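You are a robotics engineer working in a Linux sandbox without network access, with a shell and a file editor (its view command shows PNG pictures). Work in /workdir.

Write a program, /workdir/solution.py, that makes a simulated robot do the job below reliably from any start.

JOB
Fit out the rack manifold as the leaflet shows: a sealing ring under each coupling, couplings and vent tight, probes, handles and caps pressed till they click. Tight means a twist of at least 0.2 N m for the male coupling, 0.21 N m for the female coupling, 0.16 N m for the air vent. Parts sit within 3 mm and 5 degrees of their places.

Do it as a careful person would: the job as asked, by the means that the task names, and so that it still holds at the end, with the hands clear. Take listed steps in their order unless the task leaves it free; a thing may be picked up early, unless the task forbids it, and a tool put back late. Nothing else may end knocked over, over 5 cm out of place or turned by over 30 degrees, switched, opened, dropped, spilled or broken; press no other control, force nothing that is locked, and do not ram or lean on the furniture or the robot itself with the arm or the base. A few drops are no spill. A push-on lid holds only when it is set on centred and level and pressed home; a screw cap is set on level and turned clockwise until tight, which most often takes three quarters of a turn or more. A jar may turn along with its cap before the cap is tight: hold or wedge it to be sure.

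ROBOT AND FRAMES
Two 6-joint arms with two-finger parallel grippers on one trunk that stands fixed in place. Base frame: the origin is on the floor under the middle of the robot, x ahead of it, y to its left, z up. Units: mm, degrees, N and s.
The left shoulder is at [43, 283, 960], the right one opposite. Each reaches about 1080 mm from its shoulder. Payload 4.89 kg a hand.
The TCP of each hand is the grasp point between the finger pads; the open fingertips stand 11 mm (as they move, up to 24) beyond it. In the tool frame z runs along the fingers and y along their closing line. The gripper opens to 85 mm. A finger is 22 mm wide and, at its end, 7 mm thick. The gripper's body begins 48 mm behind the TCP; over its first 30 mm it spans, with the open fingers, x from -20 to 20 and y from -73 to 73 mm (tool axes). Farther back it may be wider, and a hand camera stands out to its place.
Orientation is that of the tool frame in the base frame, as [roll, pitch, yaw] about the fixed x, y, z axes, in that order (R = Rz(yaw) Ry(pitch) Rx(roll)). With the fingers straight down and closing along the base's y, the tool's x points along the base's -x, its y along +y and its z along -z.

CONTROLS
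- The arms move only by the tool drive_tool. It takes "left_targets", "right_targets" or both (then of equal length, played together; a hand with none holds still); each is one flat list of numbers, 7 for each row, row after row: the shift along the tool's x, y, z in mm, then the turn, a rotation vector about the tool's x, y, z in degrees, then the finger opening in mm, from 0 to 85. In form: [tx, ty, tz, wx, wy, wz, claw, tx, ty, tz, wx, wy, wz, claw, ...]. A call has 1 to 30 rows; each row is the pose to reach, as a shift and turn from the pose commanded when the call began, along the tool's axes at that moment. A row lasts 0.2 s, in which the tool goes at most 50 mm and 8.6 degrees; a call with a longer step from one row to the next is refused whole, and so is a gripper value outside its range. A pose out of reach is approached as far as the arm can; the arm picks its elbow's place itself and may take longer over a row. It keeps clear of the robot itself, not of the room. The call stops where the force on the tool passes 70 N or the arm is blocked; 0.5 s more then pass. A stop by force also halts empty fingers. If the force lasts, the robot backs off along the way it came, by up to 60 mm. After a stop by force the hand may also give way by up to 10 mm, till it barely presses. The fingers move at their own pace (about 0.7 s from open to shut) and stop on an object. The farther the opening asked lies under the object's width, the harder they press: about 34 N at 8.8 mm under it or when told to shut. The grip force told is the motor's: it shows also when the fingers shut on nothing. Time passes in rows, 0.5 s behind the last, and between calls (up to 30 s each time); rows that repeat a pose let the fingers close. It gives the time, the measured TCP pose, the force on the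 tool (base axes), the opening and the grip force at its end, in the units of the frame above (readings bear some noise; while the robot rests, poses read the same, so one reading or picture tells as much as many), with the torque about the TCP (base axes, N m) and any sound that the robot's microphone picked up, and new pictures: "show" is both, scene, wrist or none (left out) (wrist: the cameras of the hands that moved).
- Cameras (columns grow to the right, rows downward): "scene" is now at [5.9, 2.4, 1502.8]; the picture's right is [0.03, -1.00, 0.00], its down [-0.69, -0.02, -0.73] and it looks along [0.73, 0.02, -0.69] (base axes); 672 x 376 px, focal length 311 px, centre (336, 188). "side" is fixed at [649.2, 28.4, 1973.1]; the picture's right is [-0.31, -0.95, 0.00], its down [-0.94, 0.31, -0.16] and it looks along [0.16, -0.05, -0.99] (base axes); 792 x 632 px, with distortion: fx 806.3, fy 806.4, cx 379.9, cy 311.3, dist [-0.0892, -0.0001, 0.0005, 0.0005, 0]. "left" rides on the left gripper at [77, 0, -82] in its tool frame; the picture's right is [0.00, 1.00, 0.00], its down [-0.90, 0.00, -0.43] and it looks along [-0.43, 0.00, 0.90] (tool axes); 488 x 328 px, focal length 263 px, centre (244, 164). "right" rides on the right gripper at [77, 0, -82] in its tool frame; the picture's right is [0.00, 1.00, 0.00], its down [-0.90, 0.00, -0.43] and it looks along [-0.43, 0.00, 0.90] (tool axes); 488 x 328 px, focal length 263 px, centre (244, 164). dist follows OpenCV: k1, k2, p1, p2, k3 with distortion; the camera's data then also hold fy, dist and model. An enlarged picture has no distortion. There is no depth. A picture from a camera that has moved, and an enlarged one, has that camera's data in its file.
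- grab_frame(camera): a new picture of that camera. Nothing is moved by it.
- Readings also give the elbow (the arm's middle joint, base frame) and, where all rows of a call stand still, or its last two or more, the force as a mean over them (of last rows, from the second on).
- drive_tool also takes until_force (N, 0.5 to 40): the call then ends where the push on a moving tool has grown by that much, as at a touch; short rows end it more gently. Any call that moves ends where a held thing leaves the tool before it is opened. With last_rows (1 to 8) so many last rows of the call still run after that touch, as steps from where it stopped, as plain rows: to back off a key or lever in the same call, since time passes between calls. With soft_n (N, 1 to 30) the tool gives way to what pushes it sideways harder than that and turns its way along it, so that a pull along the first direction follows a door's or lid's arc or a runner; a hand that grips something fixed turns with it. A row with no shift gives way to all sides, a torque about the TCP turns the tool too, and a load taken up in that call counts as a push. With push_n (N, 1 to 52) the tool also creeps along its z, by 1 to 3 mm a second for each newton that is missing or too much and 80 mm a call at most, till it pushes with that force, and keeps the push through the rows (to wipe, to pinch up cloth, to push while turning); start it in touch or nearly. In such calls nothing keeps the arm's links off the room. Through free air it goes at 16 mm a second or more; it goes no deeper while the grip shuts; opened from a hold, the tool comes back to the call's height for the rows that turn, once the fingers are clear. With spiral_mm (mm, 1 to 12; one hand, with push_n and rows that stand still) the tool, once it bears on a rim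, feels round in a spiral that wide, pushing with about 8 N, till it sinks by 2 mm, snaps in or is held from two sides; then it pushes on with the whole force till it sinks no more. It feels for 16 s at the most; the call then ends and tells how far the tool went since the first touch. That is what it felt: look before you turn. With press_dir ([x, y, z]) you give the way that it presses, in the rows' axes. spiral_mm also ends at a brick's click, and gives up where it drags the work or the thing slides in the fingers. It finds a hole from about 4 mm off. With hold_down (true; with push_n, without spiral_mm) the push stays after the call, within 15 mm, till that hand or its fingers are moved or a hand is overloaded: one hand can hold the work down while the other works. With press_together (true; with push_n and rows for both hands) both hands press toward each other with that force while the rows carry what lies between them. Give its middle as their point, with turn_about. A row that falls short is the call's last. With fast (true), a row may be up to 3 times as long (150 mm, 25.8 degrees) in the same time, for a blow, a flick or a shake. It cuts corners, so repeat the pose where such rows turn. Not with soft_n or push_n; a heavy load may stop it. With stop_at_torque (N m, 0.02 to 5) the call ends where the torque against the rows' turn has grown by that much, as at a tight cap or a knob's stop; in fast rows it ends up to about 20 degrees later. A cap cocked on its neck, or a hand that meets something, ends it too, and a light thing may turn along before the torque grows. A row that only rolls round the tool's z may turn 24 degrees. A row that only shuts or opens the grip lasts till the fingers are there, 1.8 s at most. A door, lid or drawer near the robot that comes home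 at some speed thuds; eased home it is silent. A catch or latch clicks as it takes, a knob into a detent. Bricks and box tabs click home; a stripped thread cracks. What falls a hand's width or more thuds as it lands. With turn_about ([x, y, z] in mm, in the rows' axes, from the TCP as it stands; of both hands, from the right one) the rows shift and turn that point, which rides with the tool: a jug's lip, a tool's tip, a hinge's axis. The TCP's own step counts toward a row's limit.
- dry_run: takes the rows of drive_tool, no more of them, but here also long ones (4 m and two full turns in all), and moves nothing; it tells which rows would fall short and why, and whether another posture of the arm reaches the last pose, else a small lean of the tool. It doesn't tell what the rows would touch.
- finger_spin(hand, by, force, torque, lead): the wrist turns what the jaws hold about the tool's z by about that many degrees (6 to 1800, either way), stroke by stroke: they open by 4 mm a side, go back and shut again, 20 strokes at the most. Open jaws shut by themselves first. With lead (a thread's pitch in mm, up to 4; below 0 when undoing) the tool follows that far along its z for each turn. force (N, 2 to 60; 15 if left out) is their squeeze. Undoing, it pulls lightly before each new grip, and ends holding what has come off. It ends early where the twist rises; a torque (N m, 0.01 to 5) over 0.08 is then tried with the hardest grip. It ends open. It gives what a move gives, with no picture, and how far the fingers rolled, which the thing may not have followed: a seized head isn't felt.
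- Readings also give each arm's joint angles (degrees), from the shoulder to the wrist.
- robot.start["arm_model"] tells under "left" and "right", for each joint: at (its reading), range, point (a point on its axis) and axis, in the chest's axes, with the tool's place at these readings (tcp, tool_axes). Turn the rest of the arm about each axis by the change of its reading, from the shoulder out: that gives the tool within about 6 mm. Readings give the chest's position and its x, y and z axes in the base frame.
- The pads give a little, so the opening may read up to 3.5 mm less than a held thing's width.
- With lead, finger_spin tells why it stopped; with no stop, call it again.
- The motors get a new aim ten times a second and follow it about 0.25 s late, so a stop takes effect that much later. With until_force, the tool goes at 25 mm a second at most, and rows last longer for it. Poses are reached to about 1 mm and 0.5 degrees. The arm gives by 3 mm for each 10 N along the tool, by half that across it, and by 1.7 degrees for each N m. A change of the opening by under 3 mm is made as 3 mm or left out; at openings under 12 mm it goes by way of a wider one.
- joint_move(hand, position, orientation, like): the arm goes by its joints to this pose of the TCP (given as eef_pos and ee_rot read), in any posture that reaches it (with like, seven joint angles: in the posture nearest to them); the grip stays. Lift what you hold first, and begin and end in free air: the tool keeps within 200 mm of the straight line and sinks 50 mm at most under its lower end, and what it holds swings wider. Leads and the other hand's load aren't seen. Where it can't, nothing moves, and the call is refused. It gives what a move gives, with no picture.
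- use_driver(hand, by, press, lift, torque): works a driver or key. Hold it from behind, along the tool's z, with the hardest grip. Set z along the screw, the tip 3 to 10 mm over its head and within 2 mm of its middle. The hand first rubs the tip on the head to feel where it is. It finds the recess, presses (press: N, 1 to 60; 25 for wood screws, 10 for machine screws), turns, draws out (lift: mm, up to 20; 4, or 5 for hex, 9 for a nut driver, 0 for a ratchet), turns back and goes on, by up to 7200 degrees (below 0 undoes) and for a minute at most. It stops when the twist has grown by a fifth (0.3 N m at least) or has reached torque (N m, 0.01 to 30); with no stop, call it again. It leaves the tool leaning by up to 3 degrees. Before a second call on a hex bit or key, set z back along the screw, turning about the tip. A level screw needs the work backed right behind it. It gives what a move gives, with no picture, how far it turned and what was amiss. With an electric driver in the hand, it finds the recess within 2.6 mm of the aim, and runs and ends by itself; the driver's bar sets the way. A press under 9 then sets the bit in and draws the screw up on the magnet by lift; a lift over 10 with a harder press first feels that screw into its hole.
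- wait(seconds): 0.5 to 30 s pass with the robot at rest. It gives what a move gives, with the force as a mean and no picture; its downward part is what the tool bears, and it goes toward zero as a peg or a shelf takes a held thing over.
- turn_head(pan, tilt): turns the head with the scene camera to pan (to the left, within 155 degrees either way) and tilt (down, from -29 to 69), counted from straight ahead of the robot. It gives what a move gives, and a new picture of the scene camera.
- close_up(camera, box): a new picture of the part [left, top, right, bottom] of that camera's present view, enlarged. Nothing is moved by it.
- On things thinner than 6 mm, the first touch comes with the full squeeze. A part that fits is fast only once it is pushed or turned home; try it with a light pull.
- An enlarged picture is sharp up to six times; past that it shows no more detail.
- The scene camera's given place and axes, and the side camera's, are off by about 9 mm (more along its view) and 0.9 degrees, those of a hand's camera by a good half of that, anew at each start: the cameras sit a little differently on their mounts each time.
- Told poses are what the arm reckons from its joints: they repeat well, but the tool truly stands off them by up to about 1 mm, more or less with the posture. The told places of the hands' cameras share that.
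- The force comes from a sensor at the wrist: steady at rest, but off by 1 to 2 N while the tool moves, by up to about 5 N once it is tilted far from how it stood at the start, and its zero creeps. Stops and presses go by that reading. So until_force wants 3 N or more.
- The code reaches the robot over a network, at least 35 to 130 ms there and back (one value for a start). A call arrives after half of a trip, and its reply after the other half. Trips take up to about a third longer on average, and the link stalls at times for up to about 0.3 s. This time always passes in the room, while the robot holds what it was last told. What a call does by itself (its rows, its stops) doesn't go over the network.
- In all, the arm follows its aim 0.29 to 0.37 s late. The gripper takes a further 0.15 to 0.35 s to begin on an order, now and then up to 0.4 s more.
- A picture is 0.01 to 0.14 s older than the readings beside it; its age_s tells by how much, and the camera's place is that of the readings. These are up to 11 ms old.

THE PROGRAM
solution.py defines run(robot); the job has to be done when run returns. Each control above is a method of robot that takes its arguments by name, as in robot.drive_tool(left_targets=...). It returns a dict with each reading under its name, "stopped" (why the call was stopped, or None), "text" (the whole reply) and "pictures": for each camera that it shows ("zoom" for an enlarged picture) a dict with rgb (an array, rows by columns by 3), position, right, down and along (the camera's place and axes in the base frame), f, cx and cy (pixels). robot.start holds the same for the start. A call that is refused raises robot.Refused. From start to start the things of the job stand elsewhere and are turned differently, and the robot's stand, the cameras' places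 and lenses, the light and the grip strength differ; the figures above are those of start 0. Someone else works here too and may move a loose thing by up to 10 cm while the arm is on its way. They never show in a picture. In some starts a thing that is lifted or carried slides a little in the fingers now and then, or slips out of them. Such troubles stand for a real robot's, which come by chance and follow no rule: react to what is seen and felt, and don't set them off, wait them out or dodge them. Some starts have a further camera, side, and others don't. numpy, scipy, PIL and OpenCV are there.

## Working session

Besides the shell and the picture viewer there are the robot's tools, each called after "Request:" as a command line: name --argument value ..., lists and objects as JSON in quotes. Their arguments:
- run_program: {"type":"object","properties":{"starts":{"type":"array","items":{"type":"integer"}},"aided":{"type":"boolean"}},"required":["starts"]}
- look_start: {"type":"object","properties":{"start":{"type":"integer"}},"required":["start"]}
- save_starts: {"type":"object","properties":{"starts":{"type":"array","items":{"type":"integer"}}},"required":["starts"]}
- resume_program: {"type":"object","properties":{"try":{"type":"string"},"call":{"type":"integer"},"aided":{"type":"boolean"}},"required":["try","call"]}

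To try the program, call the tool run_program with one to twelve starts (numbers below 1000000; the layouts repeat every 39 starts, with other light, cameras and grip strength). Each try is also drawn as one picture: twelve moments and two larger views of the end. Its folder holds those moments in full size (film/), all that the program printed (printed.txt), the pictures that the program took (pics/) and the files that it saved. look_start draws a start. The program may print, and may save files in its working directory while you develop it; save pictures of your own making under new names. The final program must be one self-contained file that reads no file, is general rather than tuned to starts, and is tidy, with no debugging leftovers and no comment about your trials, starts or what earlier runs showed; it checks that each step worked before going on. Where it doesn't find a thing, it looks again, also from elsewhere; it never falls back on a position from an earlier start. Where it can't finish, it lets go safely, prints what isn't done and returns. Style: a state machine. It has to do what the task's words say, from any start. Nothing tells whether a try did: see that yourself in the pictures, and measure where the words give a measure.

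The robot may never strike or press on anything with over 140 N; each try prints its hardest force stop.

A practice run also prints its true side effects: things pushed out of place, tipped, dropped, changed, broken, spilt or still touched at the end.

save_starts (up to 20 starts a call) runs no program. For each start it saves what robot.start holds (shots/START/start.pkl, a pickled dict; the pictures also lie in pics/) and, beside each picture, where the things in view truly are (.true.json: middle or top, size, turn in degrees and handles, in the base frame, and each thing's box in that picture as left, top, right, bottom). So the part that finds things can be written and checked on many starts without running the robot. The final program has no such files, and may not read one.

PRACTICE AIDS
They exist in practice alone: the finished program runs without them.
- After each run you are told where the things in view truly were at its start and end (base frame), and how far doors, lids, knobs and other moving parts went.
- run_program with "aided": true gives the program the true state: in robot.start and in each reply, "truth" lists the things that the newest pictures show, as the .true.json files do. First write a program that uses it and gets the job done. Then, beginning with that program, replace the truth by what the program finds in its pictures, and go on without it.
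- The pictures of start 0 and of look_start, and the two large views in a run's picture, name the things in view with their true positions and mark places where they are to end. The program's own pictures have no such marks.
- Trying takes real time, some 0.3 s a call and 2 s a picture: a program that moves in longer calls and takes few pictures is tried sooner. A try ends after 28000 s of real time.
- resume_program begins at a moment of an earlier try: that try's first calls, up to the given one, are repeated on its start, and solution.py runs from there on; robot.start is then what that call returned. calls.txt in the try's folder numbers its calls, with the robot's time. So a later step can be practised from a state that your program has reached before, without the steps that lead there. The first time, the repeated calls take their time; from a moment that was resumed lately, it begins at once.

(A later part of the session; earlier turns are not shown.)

View /workdir/pics/m1.png

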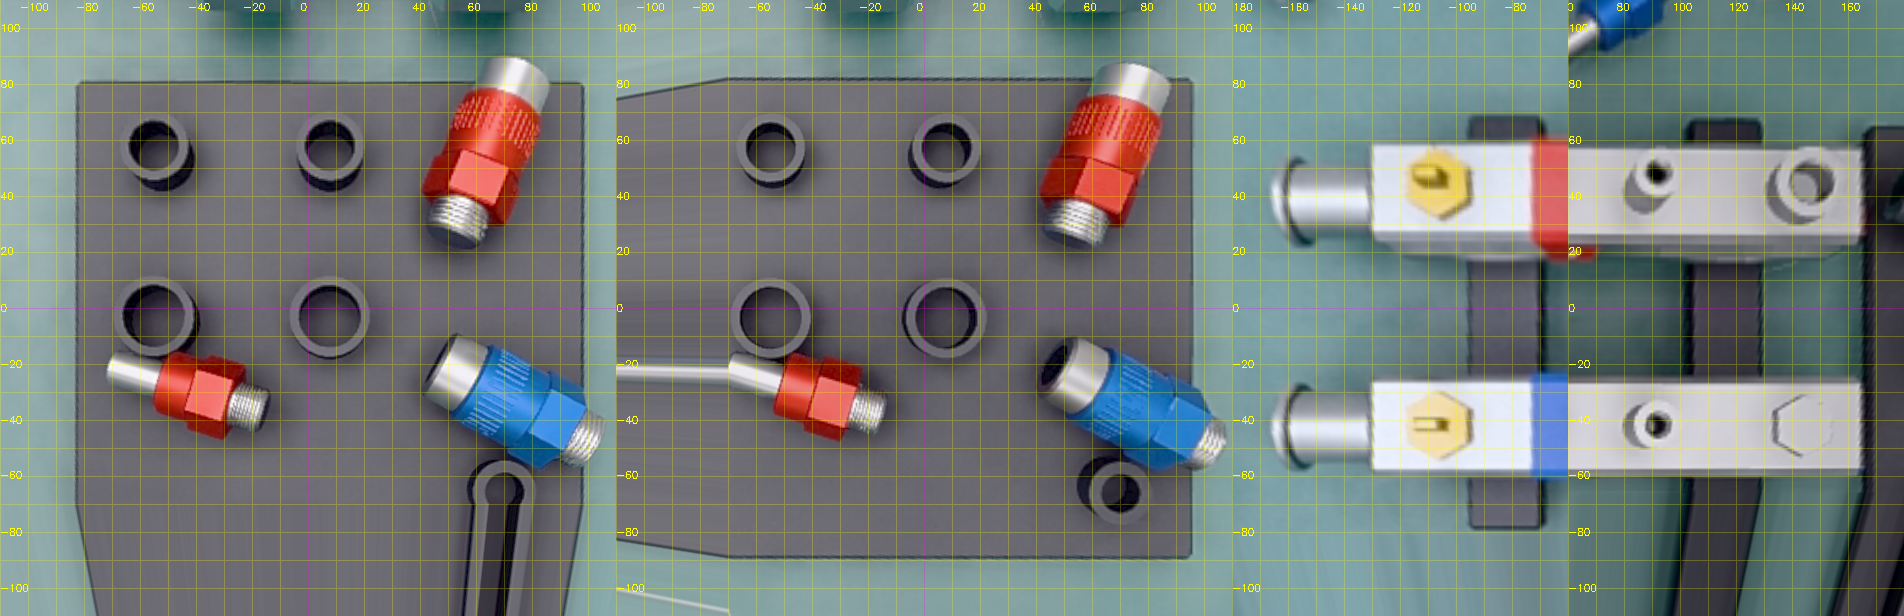

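```bash
cd /workdir && ls && wc -l src/*.py exp/*.py *.py
```

```text
build.py
dev.py
exp
fake.py
lib.py
ortho_all.py
pics
runs
shots
solution.py
src
start0
t1.py
t2.py
t_kin.py
tile.py
util_dump.py
   91 src/a_geometry.py
   65 src/b_kinematics.py
   70 src/c_camera.py
  165 src/h_arm.py
   30 exp/devtools.py
   53 exp/e1.py
   33 exp/e2.py
    7 build.py
   56 dev.py
   18 fake.py
  391 lib.py
   19 ortho_all.py
  458 solution.py
   19 t1.py
   76 t2.py
   11 t_kin.py
   14 tile.py
   15 util_dump.py
 1591 total
```

```bash
cd /workdir && cat src/a_geometry.py src/b_kinematics.py src/c_camera.py src/h_arm.py
```

```text
import copy
import math
from dataclasses import dataclass, field

import cv2
import numpy as np
from scipy import ndimage
from scipy.optimize import least_squares
from scipy.spatial.transform import Rotation

# ---------------------------------------------------------------------------
# Geometry. Poses are 4 x 4 matrices, lengths are in mm, angles in degrees.
# ---------------------------------------------------------------------------

EX, EY, EZ = np.eye(3)


def unit(v):
    v = np.asarray(v, float)
    return v / np.maximum(np.linalg.norm(v, axis=-1, keepdims=True), 1e-12)


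def norm(v):
    return np.linalg.norm(v, axis=-1)


def turn(axis, degrees):
    return Rotation.from_rotvec(unit(axis) * math.radians(degrees)).as_matrix()


def pose(position=(0, 0, 0), rotation=None):
    T = np.eye(4)
    T[:3, 3] = position
    if rotation is not None:
        T[:3, :3] = rotation
    return T


def flat_pose(x, y, z, yaw):
    return pose((x, y, z), turn(EZ, yaw))


def inverse(T):
    return pose(-T[:3, :3].T @ T[:3, 3], T[:3, :3].T)


def apply(T, points):
    return np.asarray(points, float) @ T[:3, :3].T + T[:3, 3]


def shifted(T, shift):
    """The pose moved along the base axes."""
    return pose(T[:3, 3] + shift, T[:3, :3])


def twist(vector):
    """A pose from a shift and a rotation vector in degrees."""
    return pose(vector[:3], Rotation.from_rotvec(np.radians(vector[3:6])).as_matrix())


def untwist(T):
    return np.r_[T[:3, 3], np.degrees(Rotation.from_matrix(T[:3, :3]).as_rotvec())]


def frame(z, y):
    """The rotation with this z axis whose y axis lies nearest to y."""
    z = unit(z)
    x = unit(np.cross(y, z))
    return np.stack([x, np.cross(z, x), z], -1)


def heading(degrees):
    return np.array([math.cos(math.radians(degrees)), math.sin(math.radians(degrees)), 0.0])


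def bearing(v):
    return math.degrees(math.atan2(v[1], v[0]))


def angle_between(a, b):
    return math.degrees(math.acos(np.clip(unit(a) @ unit(b), -1, 1)))


def wrap(degrees, period=360.0):
    return (degrees + period / 2) % period - period / 2


def blend(A, B, share):
    step = untwist(inverse(A) @ B)
    return A @ twist(step * share)


# ---------------------------------------------------------------------------
# Arm kinematics
# ---------------------------------------------------------------------------

class Kinematics:
    """Closed-form model of one arm in its elbow-up posture; the left arm mirrors the right."""

    def __init__(self, model, chest):
        point, axis = np.array(model["point"]), np.array(model["axis"])
        self.mirror = np.array([1.0, -np.sign(point[0, 1]), 1.0])
        self.base = (point[0] + chest) * self.mirror
        self.limits = np.array(model["range"])[[0, 1, 3, 4, 5, 6]]
        across = unit(axis[1])
        in_plane = lambda v: norm(v - (v @ across) * across)
        self.upper = in_plane(point[3] - point[1])
        self.fore = in_plane(point[4] - point[3])
        self.side = abs((point[5] - point[0]) @ across)
        self.wrist_side = abs((point[5] - point[4]) @ across)
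        tcp = np.array(model["tcp"])
        self.wrist = abs((tcp - point[5]) @ unit(axis[5]))
        self.hand = abs((tcp - point[5]) @ unit(axis[6]))

    def solve(self, poses):
        """Joint angles, spare reach in mm, and the wrist and elbow points for an array of poses."""
        T = np.asarray(poses)
        x, z = T[..., :3, 0] * self.mirror, T[..., :3, 2] * self.mirror
        centre = T[..., :3, 3] * self.mirror - self.hand * z - self.base
        span = np.maximum(norm(centre[..., :2]), self.side + 1)
        q1 = np.arctan2(centre[..., 1], centre[..., 0]) - np.arcsin(self.side / span)
        out = np.stack([np.cos(q1), np.sin(q1), 0 * q1], -1)
        across = np.cross(EZ, out)
        q5 = np.arccos(np.clip((z * across).sum(-1), -1, 1))
        link = unit(np.cross(z, across))
        pitch = np.arctan2(-link[..., 2], (link * out).sum(-1))
        knuckle = centre - self.wrist * link
        r, h = (knuckle * out).sum(-1), knuckle[..., 2]
        reach = np.hypot(r, h)
        bend = (reach ** 2 - self.upper ** 2 - self.fore ** 2) / (2 * self.upper * self.fore)
        q3 = np.arccos(np.clip(bend, -1, 1))
        q2 = np.arctan2(r, h) - np.arctan2(self.fore * np.sin(q3), self.upper + self.fore * np.cos(q3))
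        q6 = np.arctan2((np.cross(-link, x) * z).sum(-1), -(link * x).sum(-1))
        joints = np.degrees(np.stack([q1, q2, q3, q2 + q3 - pitch, q5, q6], -1))
        elbow = self.upper * (np.sin(q2)[..., None] * out + np.cos(q2)[..., None] * EZ)
        points = np.stack([centre, knuckle, knuckle - self.wrist_side * across, elbow], -2)
        return joints, self.upper + self.fore - reach, (points + self.base) * self.mirror

    def reaches(self, poses, spare=8.0):
        joints, slack, _ = self.solve(poses)
        within = ((joints > self.limits[:, 0] + 4) & (joints < self.limits[:, 1] - 4)).all(-1)
        return within & (slack > spare) & (slack < 560) & (abs(joints[..., 4] - 90) < 68)

    def forward(self, joints):
        q1, q2, q3, q4, q5, q6 = joints
        out = heading(q1)
        across = np.cross(EZ, out)
        ray = lambda a: math.sin(math.radians(a)) * out + math.cos(math.radians(a)) * EZ
        link = ray(q2 + q3 - q4 + 90)
        z = turn(link, 90 - q5) @ -ray(q2 + q3 - q4)
        x = turn(z, q6) @ -link
        position = (self.base + self.upper * ray(q2) + self.fore * ray(q2 + q3) + self.side * across
                    + self.wrist * link + self.hand * z)
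        x, z = x * self.mirror, z * self.mirror
        return pose(position * self.mirror, np.stack([x, np.cross(z, x), z], -1))


# ---------------------------------------------------------------------------
# Pictures
# ---------------------------------------------------------------------------

class View:
    """One picture with its camera; mount is the camera's correction found by calibration."""

    def __init__(self, picture, mount=None):
        self.rgb = np.asarray(picture["rgb"])
        self.told = pose(picture["position"], frame(picture["along"], picture["down"]))
        self.mount = np.eye(4) if mount is None else mount
        self.f = float(picture["f"])
        self.centre = np.array([picture["cx"], picture["cy"]], float) - 0.5
        self.size = np.array(self.rgb.shape[1::-1])

    @property
    def pose(self):
        return self.told @ self.mount

    @property
    def eye(self):
        return self.pose[:3, 3]

    def project(self, points):
        p = apply(inverse(self.pose), points)
        return p[..., :2] / np.maximum(p[..., 2:], 1.0) * self.f + self.centre

    def rays(self, pixels):
        p = (np.asarray(pixels, float) - self.centre) / self.f
        return unit(np.concatenate([p, np.ones_like(p[..., :1])], -1) @ self.pose[:3, :3].T)

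    def on_level(self, pixels, z):
        rays = self.rays(pixels)
        return self.eye + rays * (z - self.eye[2]) / np.minimum(rays[..., 2:], -1e-3)

    def scale(self, point):
        """Pixels per mm at this point."""
        return self.f / max(apply(inverse(self.pose), point)[2], 1.0)

    def shows(self, points, border=0):
        p = self.project(points)
        return ((p >= border) & (p <= self.size - 1 - border)).all(-1)


def sample(image, pixels):
    """Bilinear lookup at an array of (column, row) places."""
    p = np.asarray(pixels, np.float32)
    grid = p.reshape(-1, p.shape[-2], 2)
    out = cv2.remap(image, grid, None, cv2.INTER_LINEAR, borderMode=cv2.BORDER_REPLICATE)
    return out.reshape(p.shape[:-1] + image.shape[2:])


def find_edges(image, pixels, normals, reach):
    """How far along each normal the image falls most steeply, and by how much it falls there."""
    step = max(reach / 7.0, 0.7)
    count = int(math.ceil(reach / step))
    along = np.arange(-count - 3, count + 4) * step
    profile = sample(image, pixels[:, None] + normals[:, None] * along[:, None]).astype(np.float32)
    kernel = np.array([0.35, 0.8, 1.0, 0, -1.0, -0.8, -0.35], np.float32) / 2.15
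    fall = np.lib.stride_tricks.sliding_window_view(profile, 7, axis=1) @ kernel
    if fall.ndim == 3:
        fall = norm(fall)
    along = along[3:-3]
    best = np.argmax(fall * (1 - 0.5 * (along / along[-1]) ** 2), 1).clip(1, len(along) - 2)
    rows = np.arange(len(best))
    a, b, c = fall[rows, best - 1], fall[rows, best], fall[rows, best + 1]
    fine = np.clip(0.5 * (a - c) / np.minimum(a - 2 * b + c, -1e-6), -1, 1)
    return along[best] + fine * step, b


# ---------------------------------------------------------------------------
# The robot's arms and cameras
# ---------------------------------------------------------------------------

class Setback(Exception):
    """A step did not work out; the state machine decides how to go on."""


class Link:
    """Passes calls to the robot and keeps its newest readings."""

    def __init__(self, robot):
        self.robot = robot
        self.readings = dict(robot.start)

    def call(self, control, **arguments):
        try:
            reply = getattr(self.robot, control)(**arguments)
        except self.robot.Refused as refusal:
            raise Setback(f"{control} was refused: {refusal}") from None
        self.readings.update(reply)
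        return reply


class Camera:
    def __init__(self, link, name):
        self.link, self.name = link, name
        self.mount = np.eye(4)
        self.whole = View(link.robot.start["pictures"][name])

    def told(self):
        return self.whole.told

    def outlook(self, told=None):
        """The camera's whole field as it stands now, without taking a picture."""
        view = copy.copy(self.whole)
        view.told, view.mount = self.told() if told is None else told, self.mount
        return view

    def picture(self):
        return View(self.link.call("grab_frame", camera=self.name)["pictures"][self.name], self.mount)

    def close_up(self, point, height):
        """An enlarged picture that covers this many mm round the point."""
        view = self.outlook()
        share = np.clip(height * view.scale(point) / view.size[1], 1 / 6, 1.0)
        if share > 0.9:
            return self.picture()
        half = view.size * share / 2
        centre = np.clip(view.project(point) + 0.5, half, view.size - half)
        box = np.clip(np.r_[centre - half, centre + half], 0, np.r_[view.size, view.size])
        reply = self.link.call("close_up", camera=self.name, box=box.tolist())
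        return View(reply["pictures"]["zoom"], self.mount)


class HandCamera(Camera):
    def __init__(self, link, arm):
        super().__init__(link, arm.name)
        self.arm = arm
        self.in_tool = inverse(arm.pose) @ self.whole.told

    def told(self):
        return self.arm.pose @ self.in_tool


class Arm:
    ROW_MM, ROW_DEGREES, ROWS = 46.0, 8.2, 30

    def __init__(self, link, name):
        self.link, self.name = link, name
        self.sign = 1.0 if name == "left" else -1.0
        self.model = Kinematics(link.readings["arm_model"][name], np.array(link.readings["chest position"]))
        self.aim, self.claw = self.pose, min(self.opening, 85.0)
        self.camera = HandCamera(link, self)

    def reading(self, what):
        return np.array(self.link.readings[f"{self.name}_{what}"], float)

    @property
    def pose(self):
        return pose(self.reading("eef_pos"), Rotation.from_euler("xyz", self.reading("ee_rot"), degrees=True).as_matrix())

    @property
    def opening(self):
        return float(self.reading("opening"))

    @property
    def force(self):
        return self.reading("ft_force")

    def act(self, control, **arguments):
        """A control that moves the hand by itself."""
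        reply = self.link.call(control, hand=self.name, **arguments)
        self.aim, self.claw = self.pose, min(self.opening, 85.0)
        return reply

    def drive(self, poses, claw=None, **options):
        """Plays these poses as rows and returns the last reply; the first stop ends the move."""
        self.claw = self.claw if claw is None else float(np.clip(claw, 0, 85))
        poses = list(poses)
        while True:
            rows = [untwist(inverse(self.aim) @ p) for p in poses[:self.ROWS]]
            count = next((k for k, row in enumerate(rows) if k and norm(row[3:]) > 150), len(rows))
            targets = np.c_[rows[:count], np.full(count, self.claw)].ravel().tolist()
            reply = self.link.call("drive_tool", **{f"{self.name}_targets": targets}, **options)
            self.aim, poses = poses[count - 1], poses[count:]
            miss = untwist(inverse(self.aim) @ self.pose)
            free = norm(self.force) < 4
            if reply["stopped"] or "push_n" in options or (free and (norm(miss[:3]) > 1.5 or norm(miss[3:]) > 1)):
                self.aim = self.pose
            if reply["stopped"] or not poses:
                return reply

    def rows_to(self, start, goal, step=ROW_MM):
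        change = untwist(inverse(start) @ goal)
        count = math.ceil(max(norm(change[:3]) / step, norm(change[3:]) / self.ROW_DEGREES, 1))
        return [start @ twist(change * k / count) for k in range(1, count + 1)]

    def rows_through(self, goals, step=ROW_MM):
        rows = [self.aim]
        for goal in goals:
            rows += self.rows_to(rows[-1], goal, step)
        return rows[1:]

    def glide(self, *goals, claw=None, step=ROW_MM):
        """Straight lines through free air."""
        stop = self.drive(self.rows_through(goals, step), claw)["stopped"]
        if stop:
            raise Setback(f"the {self.name} arm was stopped: {stop}")

    def swing(self, start, goal):
        """Poses from start to goal with the joints moving evenly."""
        first, last = self.model.solve(start)[0], self.model.solve(goal)[0]
        change = untwist(inverse(start) @ goal)
        count = math.ceil(max(norm(change[:3]) / self.ROW_MM, norm(change[3:]) / self.ROW_DEGREES, 1))
        while True:
            rows = [self.model.forward(first + (last - first) * k / count) for k in range(count + 1)]
            steps = np.array([untwist(inverse(a) @ b) for a, b in zip(rows, rows[1:])])
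            excess = max(norm(steps[:, :3]).max() / self.ROW_MM, norm(steps[:, 3:]).max() / self.ROW_DEGREES)
            if excess <= 1:
                return rows[1:]
            count = max(count + 1, int(count * excess))

    def settle(self, goal, within=0.25):
        """Works the arm's slack out until the reading is at the goal."""
        self.glide(goal)
        for _ in range(5):
            miss = goal[:3, 3] - self.pose[:3, 3]
            if norm(miss) <= within:
                break
            self.drive([shifted(self.aim, 0.8 * miss)])
        self.aim = shifted(goal, self.pose[:3, 3] - goal[:3, 3]) if norm(self.aim[:3, 3] - goal[:3, 3]) > 1.5 else self.aim

    def feel(self, goal, force, step=4.0):
        """Goes toward the goal until it touches something; tells whether it did."""
        return bool(self.drive(self.rows_to(self.aim, goal, step), until_force=force)["stopped"])

    def set_claw(self, opening):
        self.drive([self.aim] * 2, opening)
        return self.opening

    def rest(self, seconds=0.5):
        return self.link.call("wait", seconds=seconds)
```

```bash
cd /workdir && cat exp/devtools.py dev.py build.py fake.py tile.py
```

```text
import pickle as _pickle, time as _time
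np.set_printoptions(precision=2, suppress=True, linewidth=170)
class Rec:
    """Records every call (without the pixels) in log.pkl."""
    def __init__(self, robot):
        self._r = robot; self.start = robot.start; self.Refused = robot.Refused; self._n = 0
        self._f = open('log.pkl', 'wb'); self._dump('start', {}, robot.start); self._t = _time.time()
    def _dump(self, name, kw, r):
        r = dict(r)
        if 'pictures' in r: r['pictures'] = {c: {k: v for k, v in p.items() if k != 'rgb'} for c, p in r['pictures'].items()}
        _pickle.dump((self._n, name, kw, r), self._f); self._f.flush()
    def __getattr__(self, name):
        fn = getattr(self._r, name)
        def call(**kw):
            r = fn(**kw); self._n += 1; self._dump(name, kw, r); return r
        return call
def setup(robot):
    robot=Rec(robot); link=Link(robot)
    return robot, link, Arm(link,'left'), Arm(link,'right')
def look_pose(arm,target,dist,yaw,tilt=0,row=0.0):
    C=arm.camera.in_tool; R0=frame(-EZ,heading(yaw+90))@turn(EY,tilt)
    out=unit((np.array(target)-arm.model.base*arm.model.mirror)*[1,1,0]); eye=np.array(target)-R0@C[:3,:3]@unit([0,row,1])*dist
    for lean in range(0,41,4):
        R=turn(np.cross(out,EZ),lean)@R0
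        T=pose(eye-R@C[:3,3],R)
        if arm.model.reaches(T): break
    return T
def hop(arm,T,claw=None):
    assert arm.model.reaches(T),arm.model.solve(T)[:2]
    return arm.drive(arm.swing(arm.aim,T),claw)
"""offline helpers"""
import pickle, glob, json, os
from PIL import Image
from lib import *
from tile import tile
np.set_printoptions(precision=2,suppress=True,linewidth=170)
def calls(run):
    out=[]
    with open(f'{run}/log.pkl','rb') as f:
        while True:
            try: out.append(pickle.load(f))
            except Exception: break
    return out
def tool_pose(st,h): return pose(st[h+'_eef_pos'],Rotation.from_euler('xyz',st[h+'_ee_rot'],degrees=True).as_matrix())
def shots(run):
    """list of (call no, camera, picture dict with rgb, state, file)"""
    files=[f for f in sorted(glob.glob(f'{run}/pics/*.png'),key=lambda f:int(os.path.basename(f).split('_')[0])) if not os.path.basename(f).startswith('000')]
    out=[]; st={}
    for n,name,kw,r in calls(run):
        st=dict(st); st.update({k:v for k,v in r.items() if k!='pictures'})
        if name=='start': continue
        for c,p in r.get('pictures',{}).items():
            f=next(f for f in files if f.endswith(f'_{c}.png')); files.remove(f)
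            p=dict(p); p['rgb']=np.array(Image.open(f).convert('RGB'))
            out.append((n,kw.get('camera',c),p,st,f))
    return out
def rect(view,origin,ex,ey,xr,yr,s,grid=10,gain=1.0):
    """picture on the plane origin + a*ex + b*ey; a to the right, b up"""
    a=np.arange(xr[0],xr[1],1/s); b=np.arange(yr[1],yr[0],-1/s)
    P=np.asarray(origin)+a[None,:,None]*np.asarray(ex)+b[:,None,None]*np.asarray(ey)
    im=sample(view.rgb,view.project(P)); im=(255*(im/255.)**(1/gain)).astype('u1')
    if grid:
        o=im.copy()
        for v in range(int(np.ceil(xr[0]/grid))*grid,int(xr[1]),grid):
            x=int(round((v-xr[0])*s)); cv2.line(o,(x,0),(x,im.shape[0]),(255,255,0) if v else (255,0,255),1)
        for v in range(int(np.ceil(yr[0]/grid))*grid,int(yr[1]),grid):
            y=int(round((yr[1]-v)*s)); cv2.line(o,(0,y),(im.shape[1],y),(255,255,0) if v else (255,0,255),1)
        im=cv2.addWeighted(im,0.75,o,0.25,0)
        st=grid*(2 if grid*s<32 else 1)
        for v in range(int(np.ceil(xr[0]/st))*st,int(xr[1]),st): cv2.putText(im,str(v),(int((v-xr[0])*s)-8,10),0,0.33,(255,255,0),1)
        for v in range(int(np.ceil(yr[0]/st))*st,int(yr[1]),st): cv2.putText(im,str(v),(0,int((yr[1]-v)*s)+3),0,0.33,(255,255,0),1)
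    return im
def save(ims,name,cols=None):
    cols=cols or len(ims); h=max(i.shape[0] for i in ims); w=max(i.shape[1] for i in ims)
    W=np.zeros((h*((len(ims)+cols-1)//cols),w*cols,3),'u1')
    for k,i in enumerate(ims): W[k//cols*h:k//cols*h+i.shape[0],k%cols*w:k%cols*w+i.shape[1]]=i
    Image.fromarray(W).save(f'/workdir/pics/{name}.png')
MOUNT0={'right':twist([-5.98,.16,-7.89,.04,-.24,-.33]),'left':twist([-.61,2.3,-15.32,-.72,-.05,-.13])}
def views0(run): return [View(s[2],MOUNT0.get(s[1])) for s in shots(run)]
def ld(f,mount=None):
    p=json.load(open(f+'.json')); p['rgb']=np.array(Image.open(f+'.png').convert('RGB')); return View(p,mount)
def tri(*obs):
    A=np.zeros((3,3)); b=np.zeros(3)
    for v,p in obs:
        d=v.rays(np.array(p,float)); Q=np.eye(3)-np.outer(d,d); A+=Q; b+=Q@v.eye
    x=np.linalg.solve(A,b); return x,max(norm(np.cross(v.rays(np.array(p,float)),x-v.eye)) for v,p in obs).round(1)
"""usage: build.py [exp/x.py]  -> solution.py ; also writes lib.py (sources only) for offline use"""
import glob, sys
src=''.join(open(f).read() for f in sorted(glob.glob('/workdir/src/*.py')))
open('/workdir/lib.py','w').write(src)
if len(sys.argv)>1:
    src+='\n\n'+open('/workdir/exp/devtools.py').read()+'\n\n'+open(sys.argv[1]).read()
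open('/workdir/solution.py','w').write(src.rstrip()+'\n')
"""kinematic dry check of an experiment: fake.py START"""
import sys, pickle, runpy, os, numpy as np
from lib import *
class Fake:
    class Refused(Exception): pass
    def __init__(s,n):
        s.start=pickle.load(open(f'/workdir/shots/{n}/start.pkl','rb')); s.st={k:v for k,v in s.start.items() if k!='pictures'}
    def drive_tool(s,**kw):
        for h in ('left','right'):
            if h+'_targets' in kw:
                r=np.array(kw[h+'_targets']).reshape(-1,7); T=pose(s.st[h+'_eef_pos'],Rotation.from_euler('xyz',s.st[h+'_ee_rot'],degrees=True).as_matrix())@twist(r[-1])
                s.st[h+'_eef_pos']=list(T[:3,3]); s.st[h+'_ee_rot']=list(Rotation.from_matrix(T[:3,:3]).as_euler('xyz',degrees=True)); s.st[h+'_opening']=r[-1,6]
                if '-v' in sys.argv: print(h,T[:3,3].round())
        return dict(s.st)
    def grab_frame(s,camera): return {'pictures':{camera:s.start['pictures'][camera]}}
    def close_up(s,camera,box): return {'pictures':{'zoom':s.start['pictures'][camera]}}
    def __getattr__(s,n): return lambda **kw: dict(s.st)
os.chdir('/tmp'); runpy.run_path('/workdir/solution.py')['run'](Fake(int(sys.argv[1])))
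import sys
from PIL import Image, ImageDraw
def tile(paths,out,cols,w,label=True):
    ims=[p if not isinstance(p,str) else Image.open(p).convert('RGB') for p in paths]
    h=max(int(i.size[1]*w/i.size[0]) for i in ims)
    rows=(len(ims)+cols-1)//cols
    W=Image.new('RGB',(cols*w,rows*h))
    d=ImageDraw.Draw(W)
    for k,i in enumerate(ims):
        W.paste(i.resize((w,int(i.size[1]*w/i.size[0])),Image.LANCZOS),((k%cols)*w,(k//cols)*h))
        if label and isinstance(paths[k],str): d.text(((k%cols)*w+3,(k//cols)*h+2),paths[k].split('/')[-1],fill=(255,255,0))
    W.save(out)
if __name__=='__main__':
    tile(sys.argv[4:],sys.argv[1],int(sys.argv[2]),int(sys.argv[3]))
```

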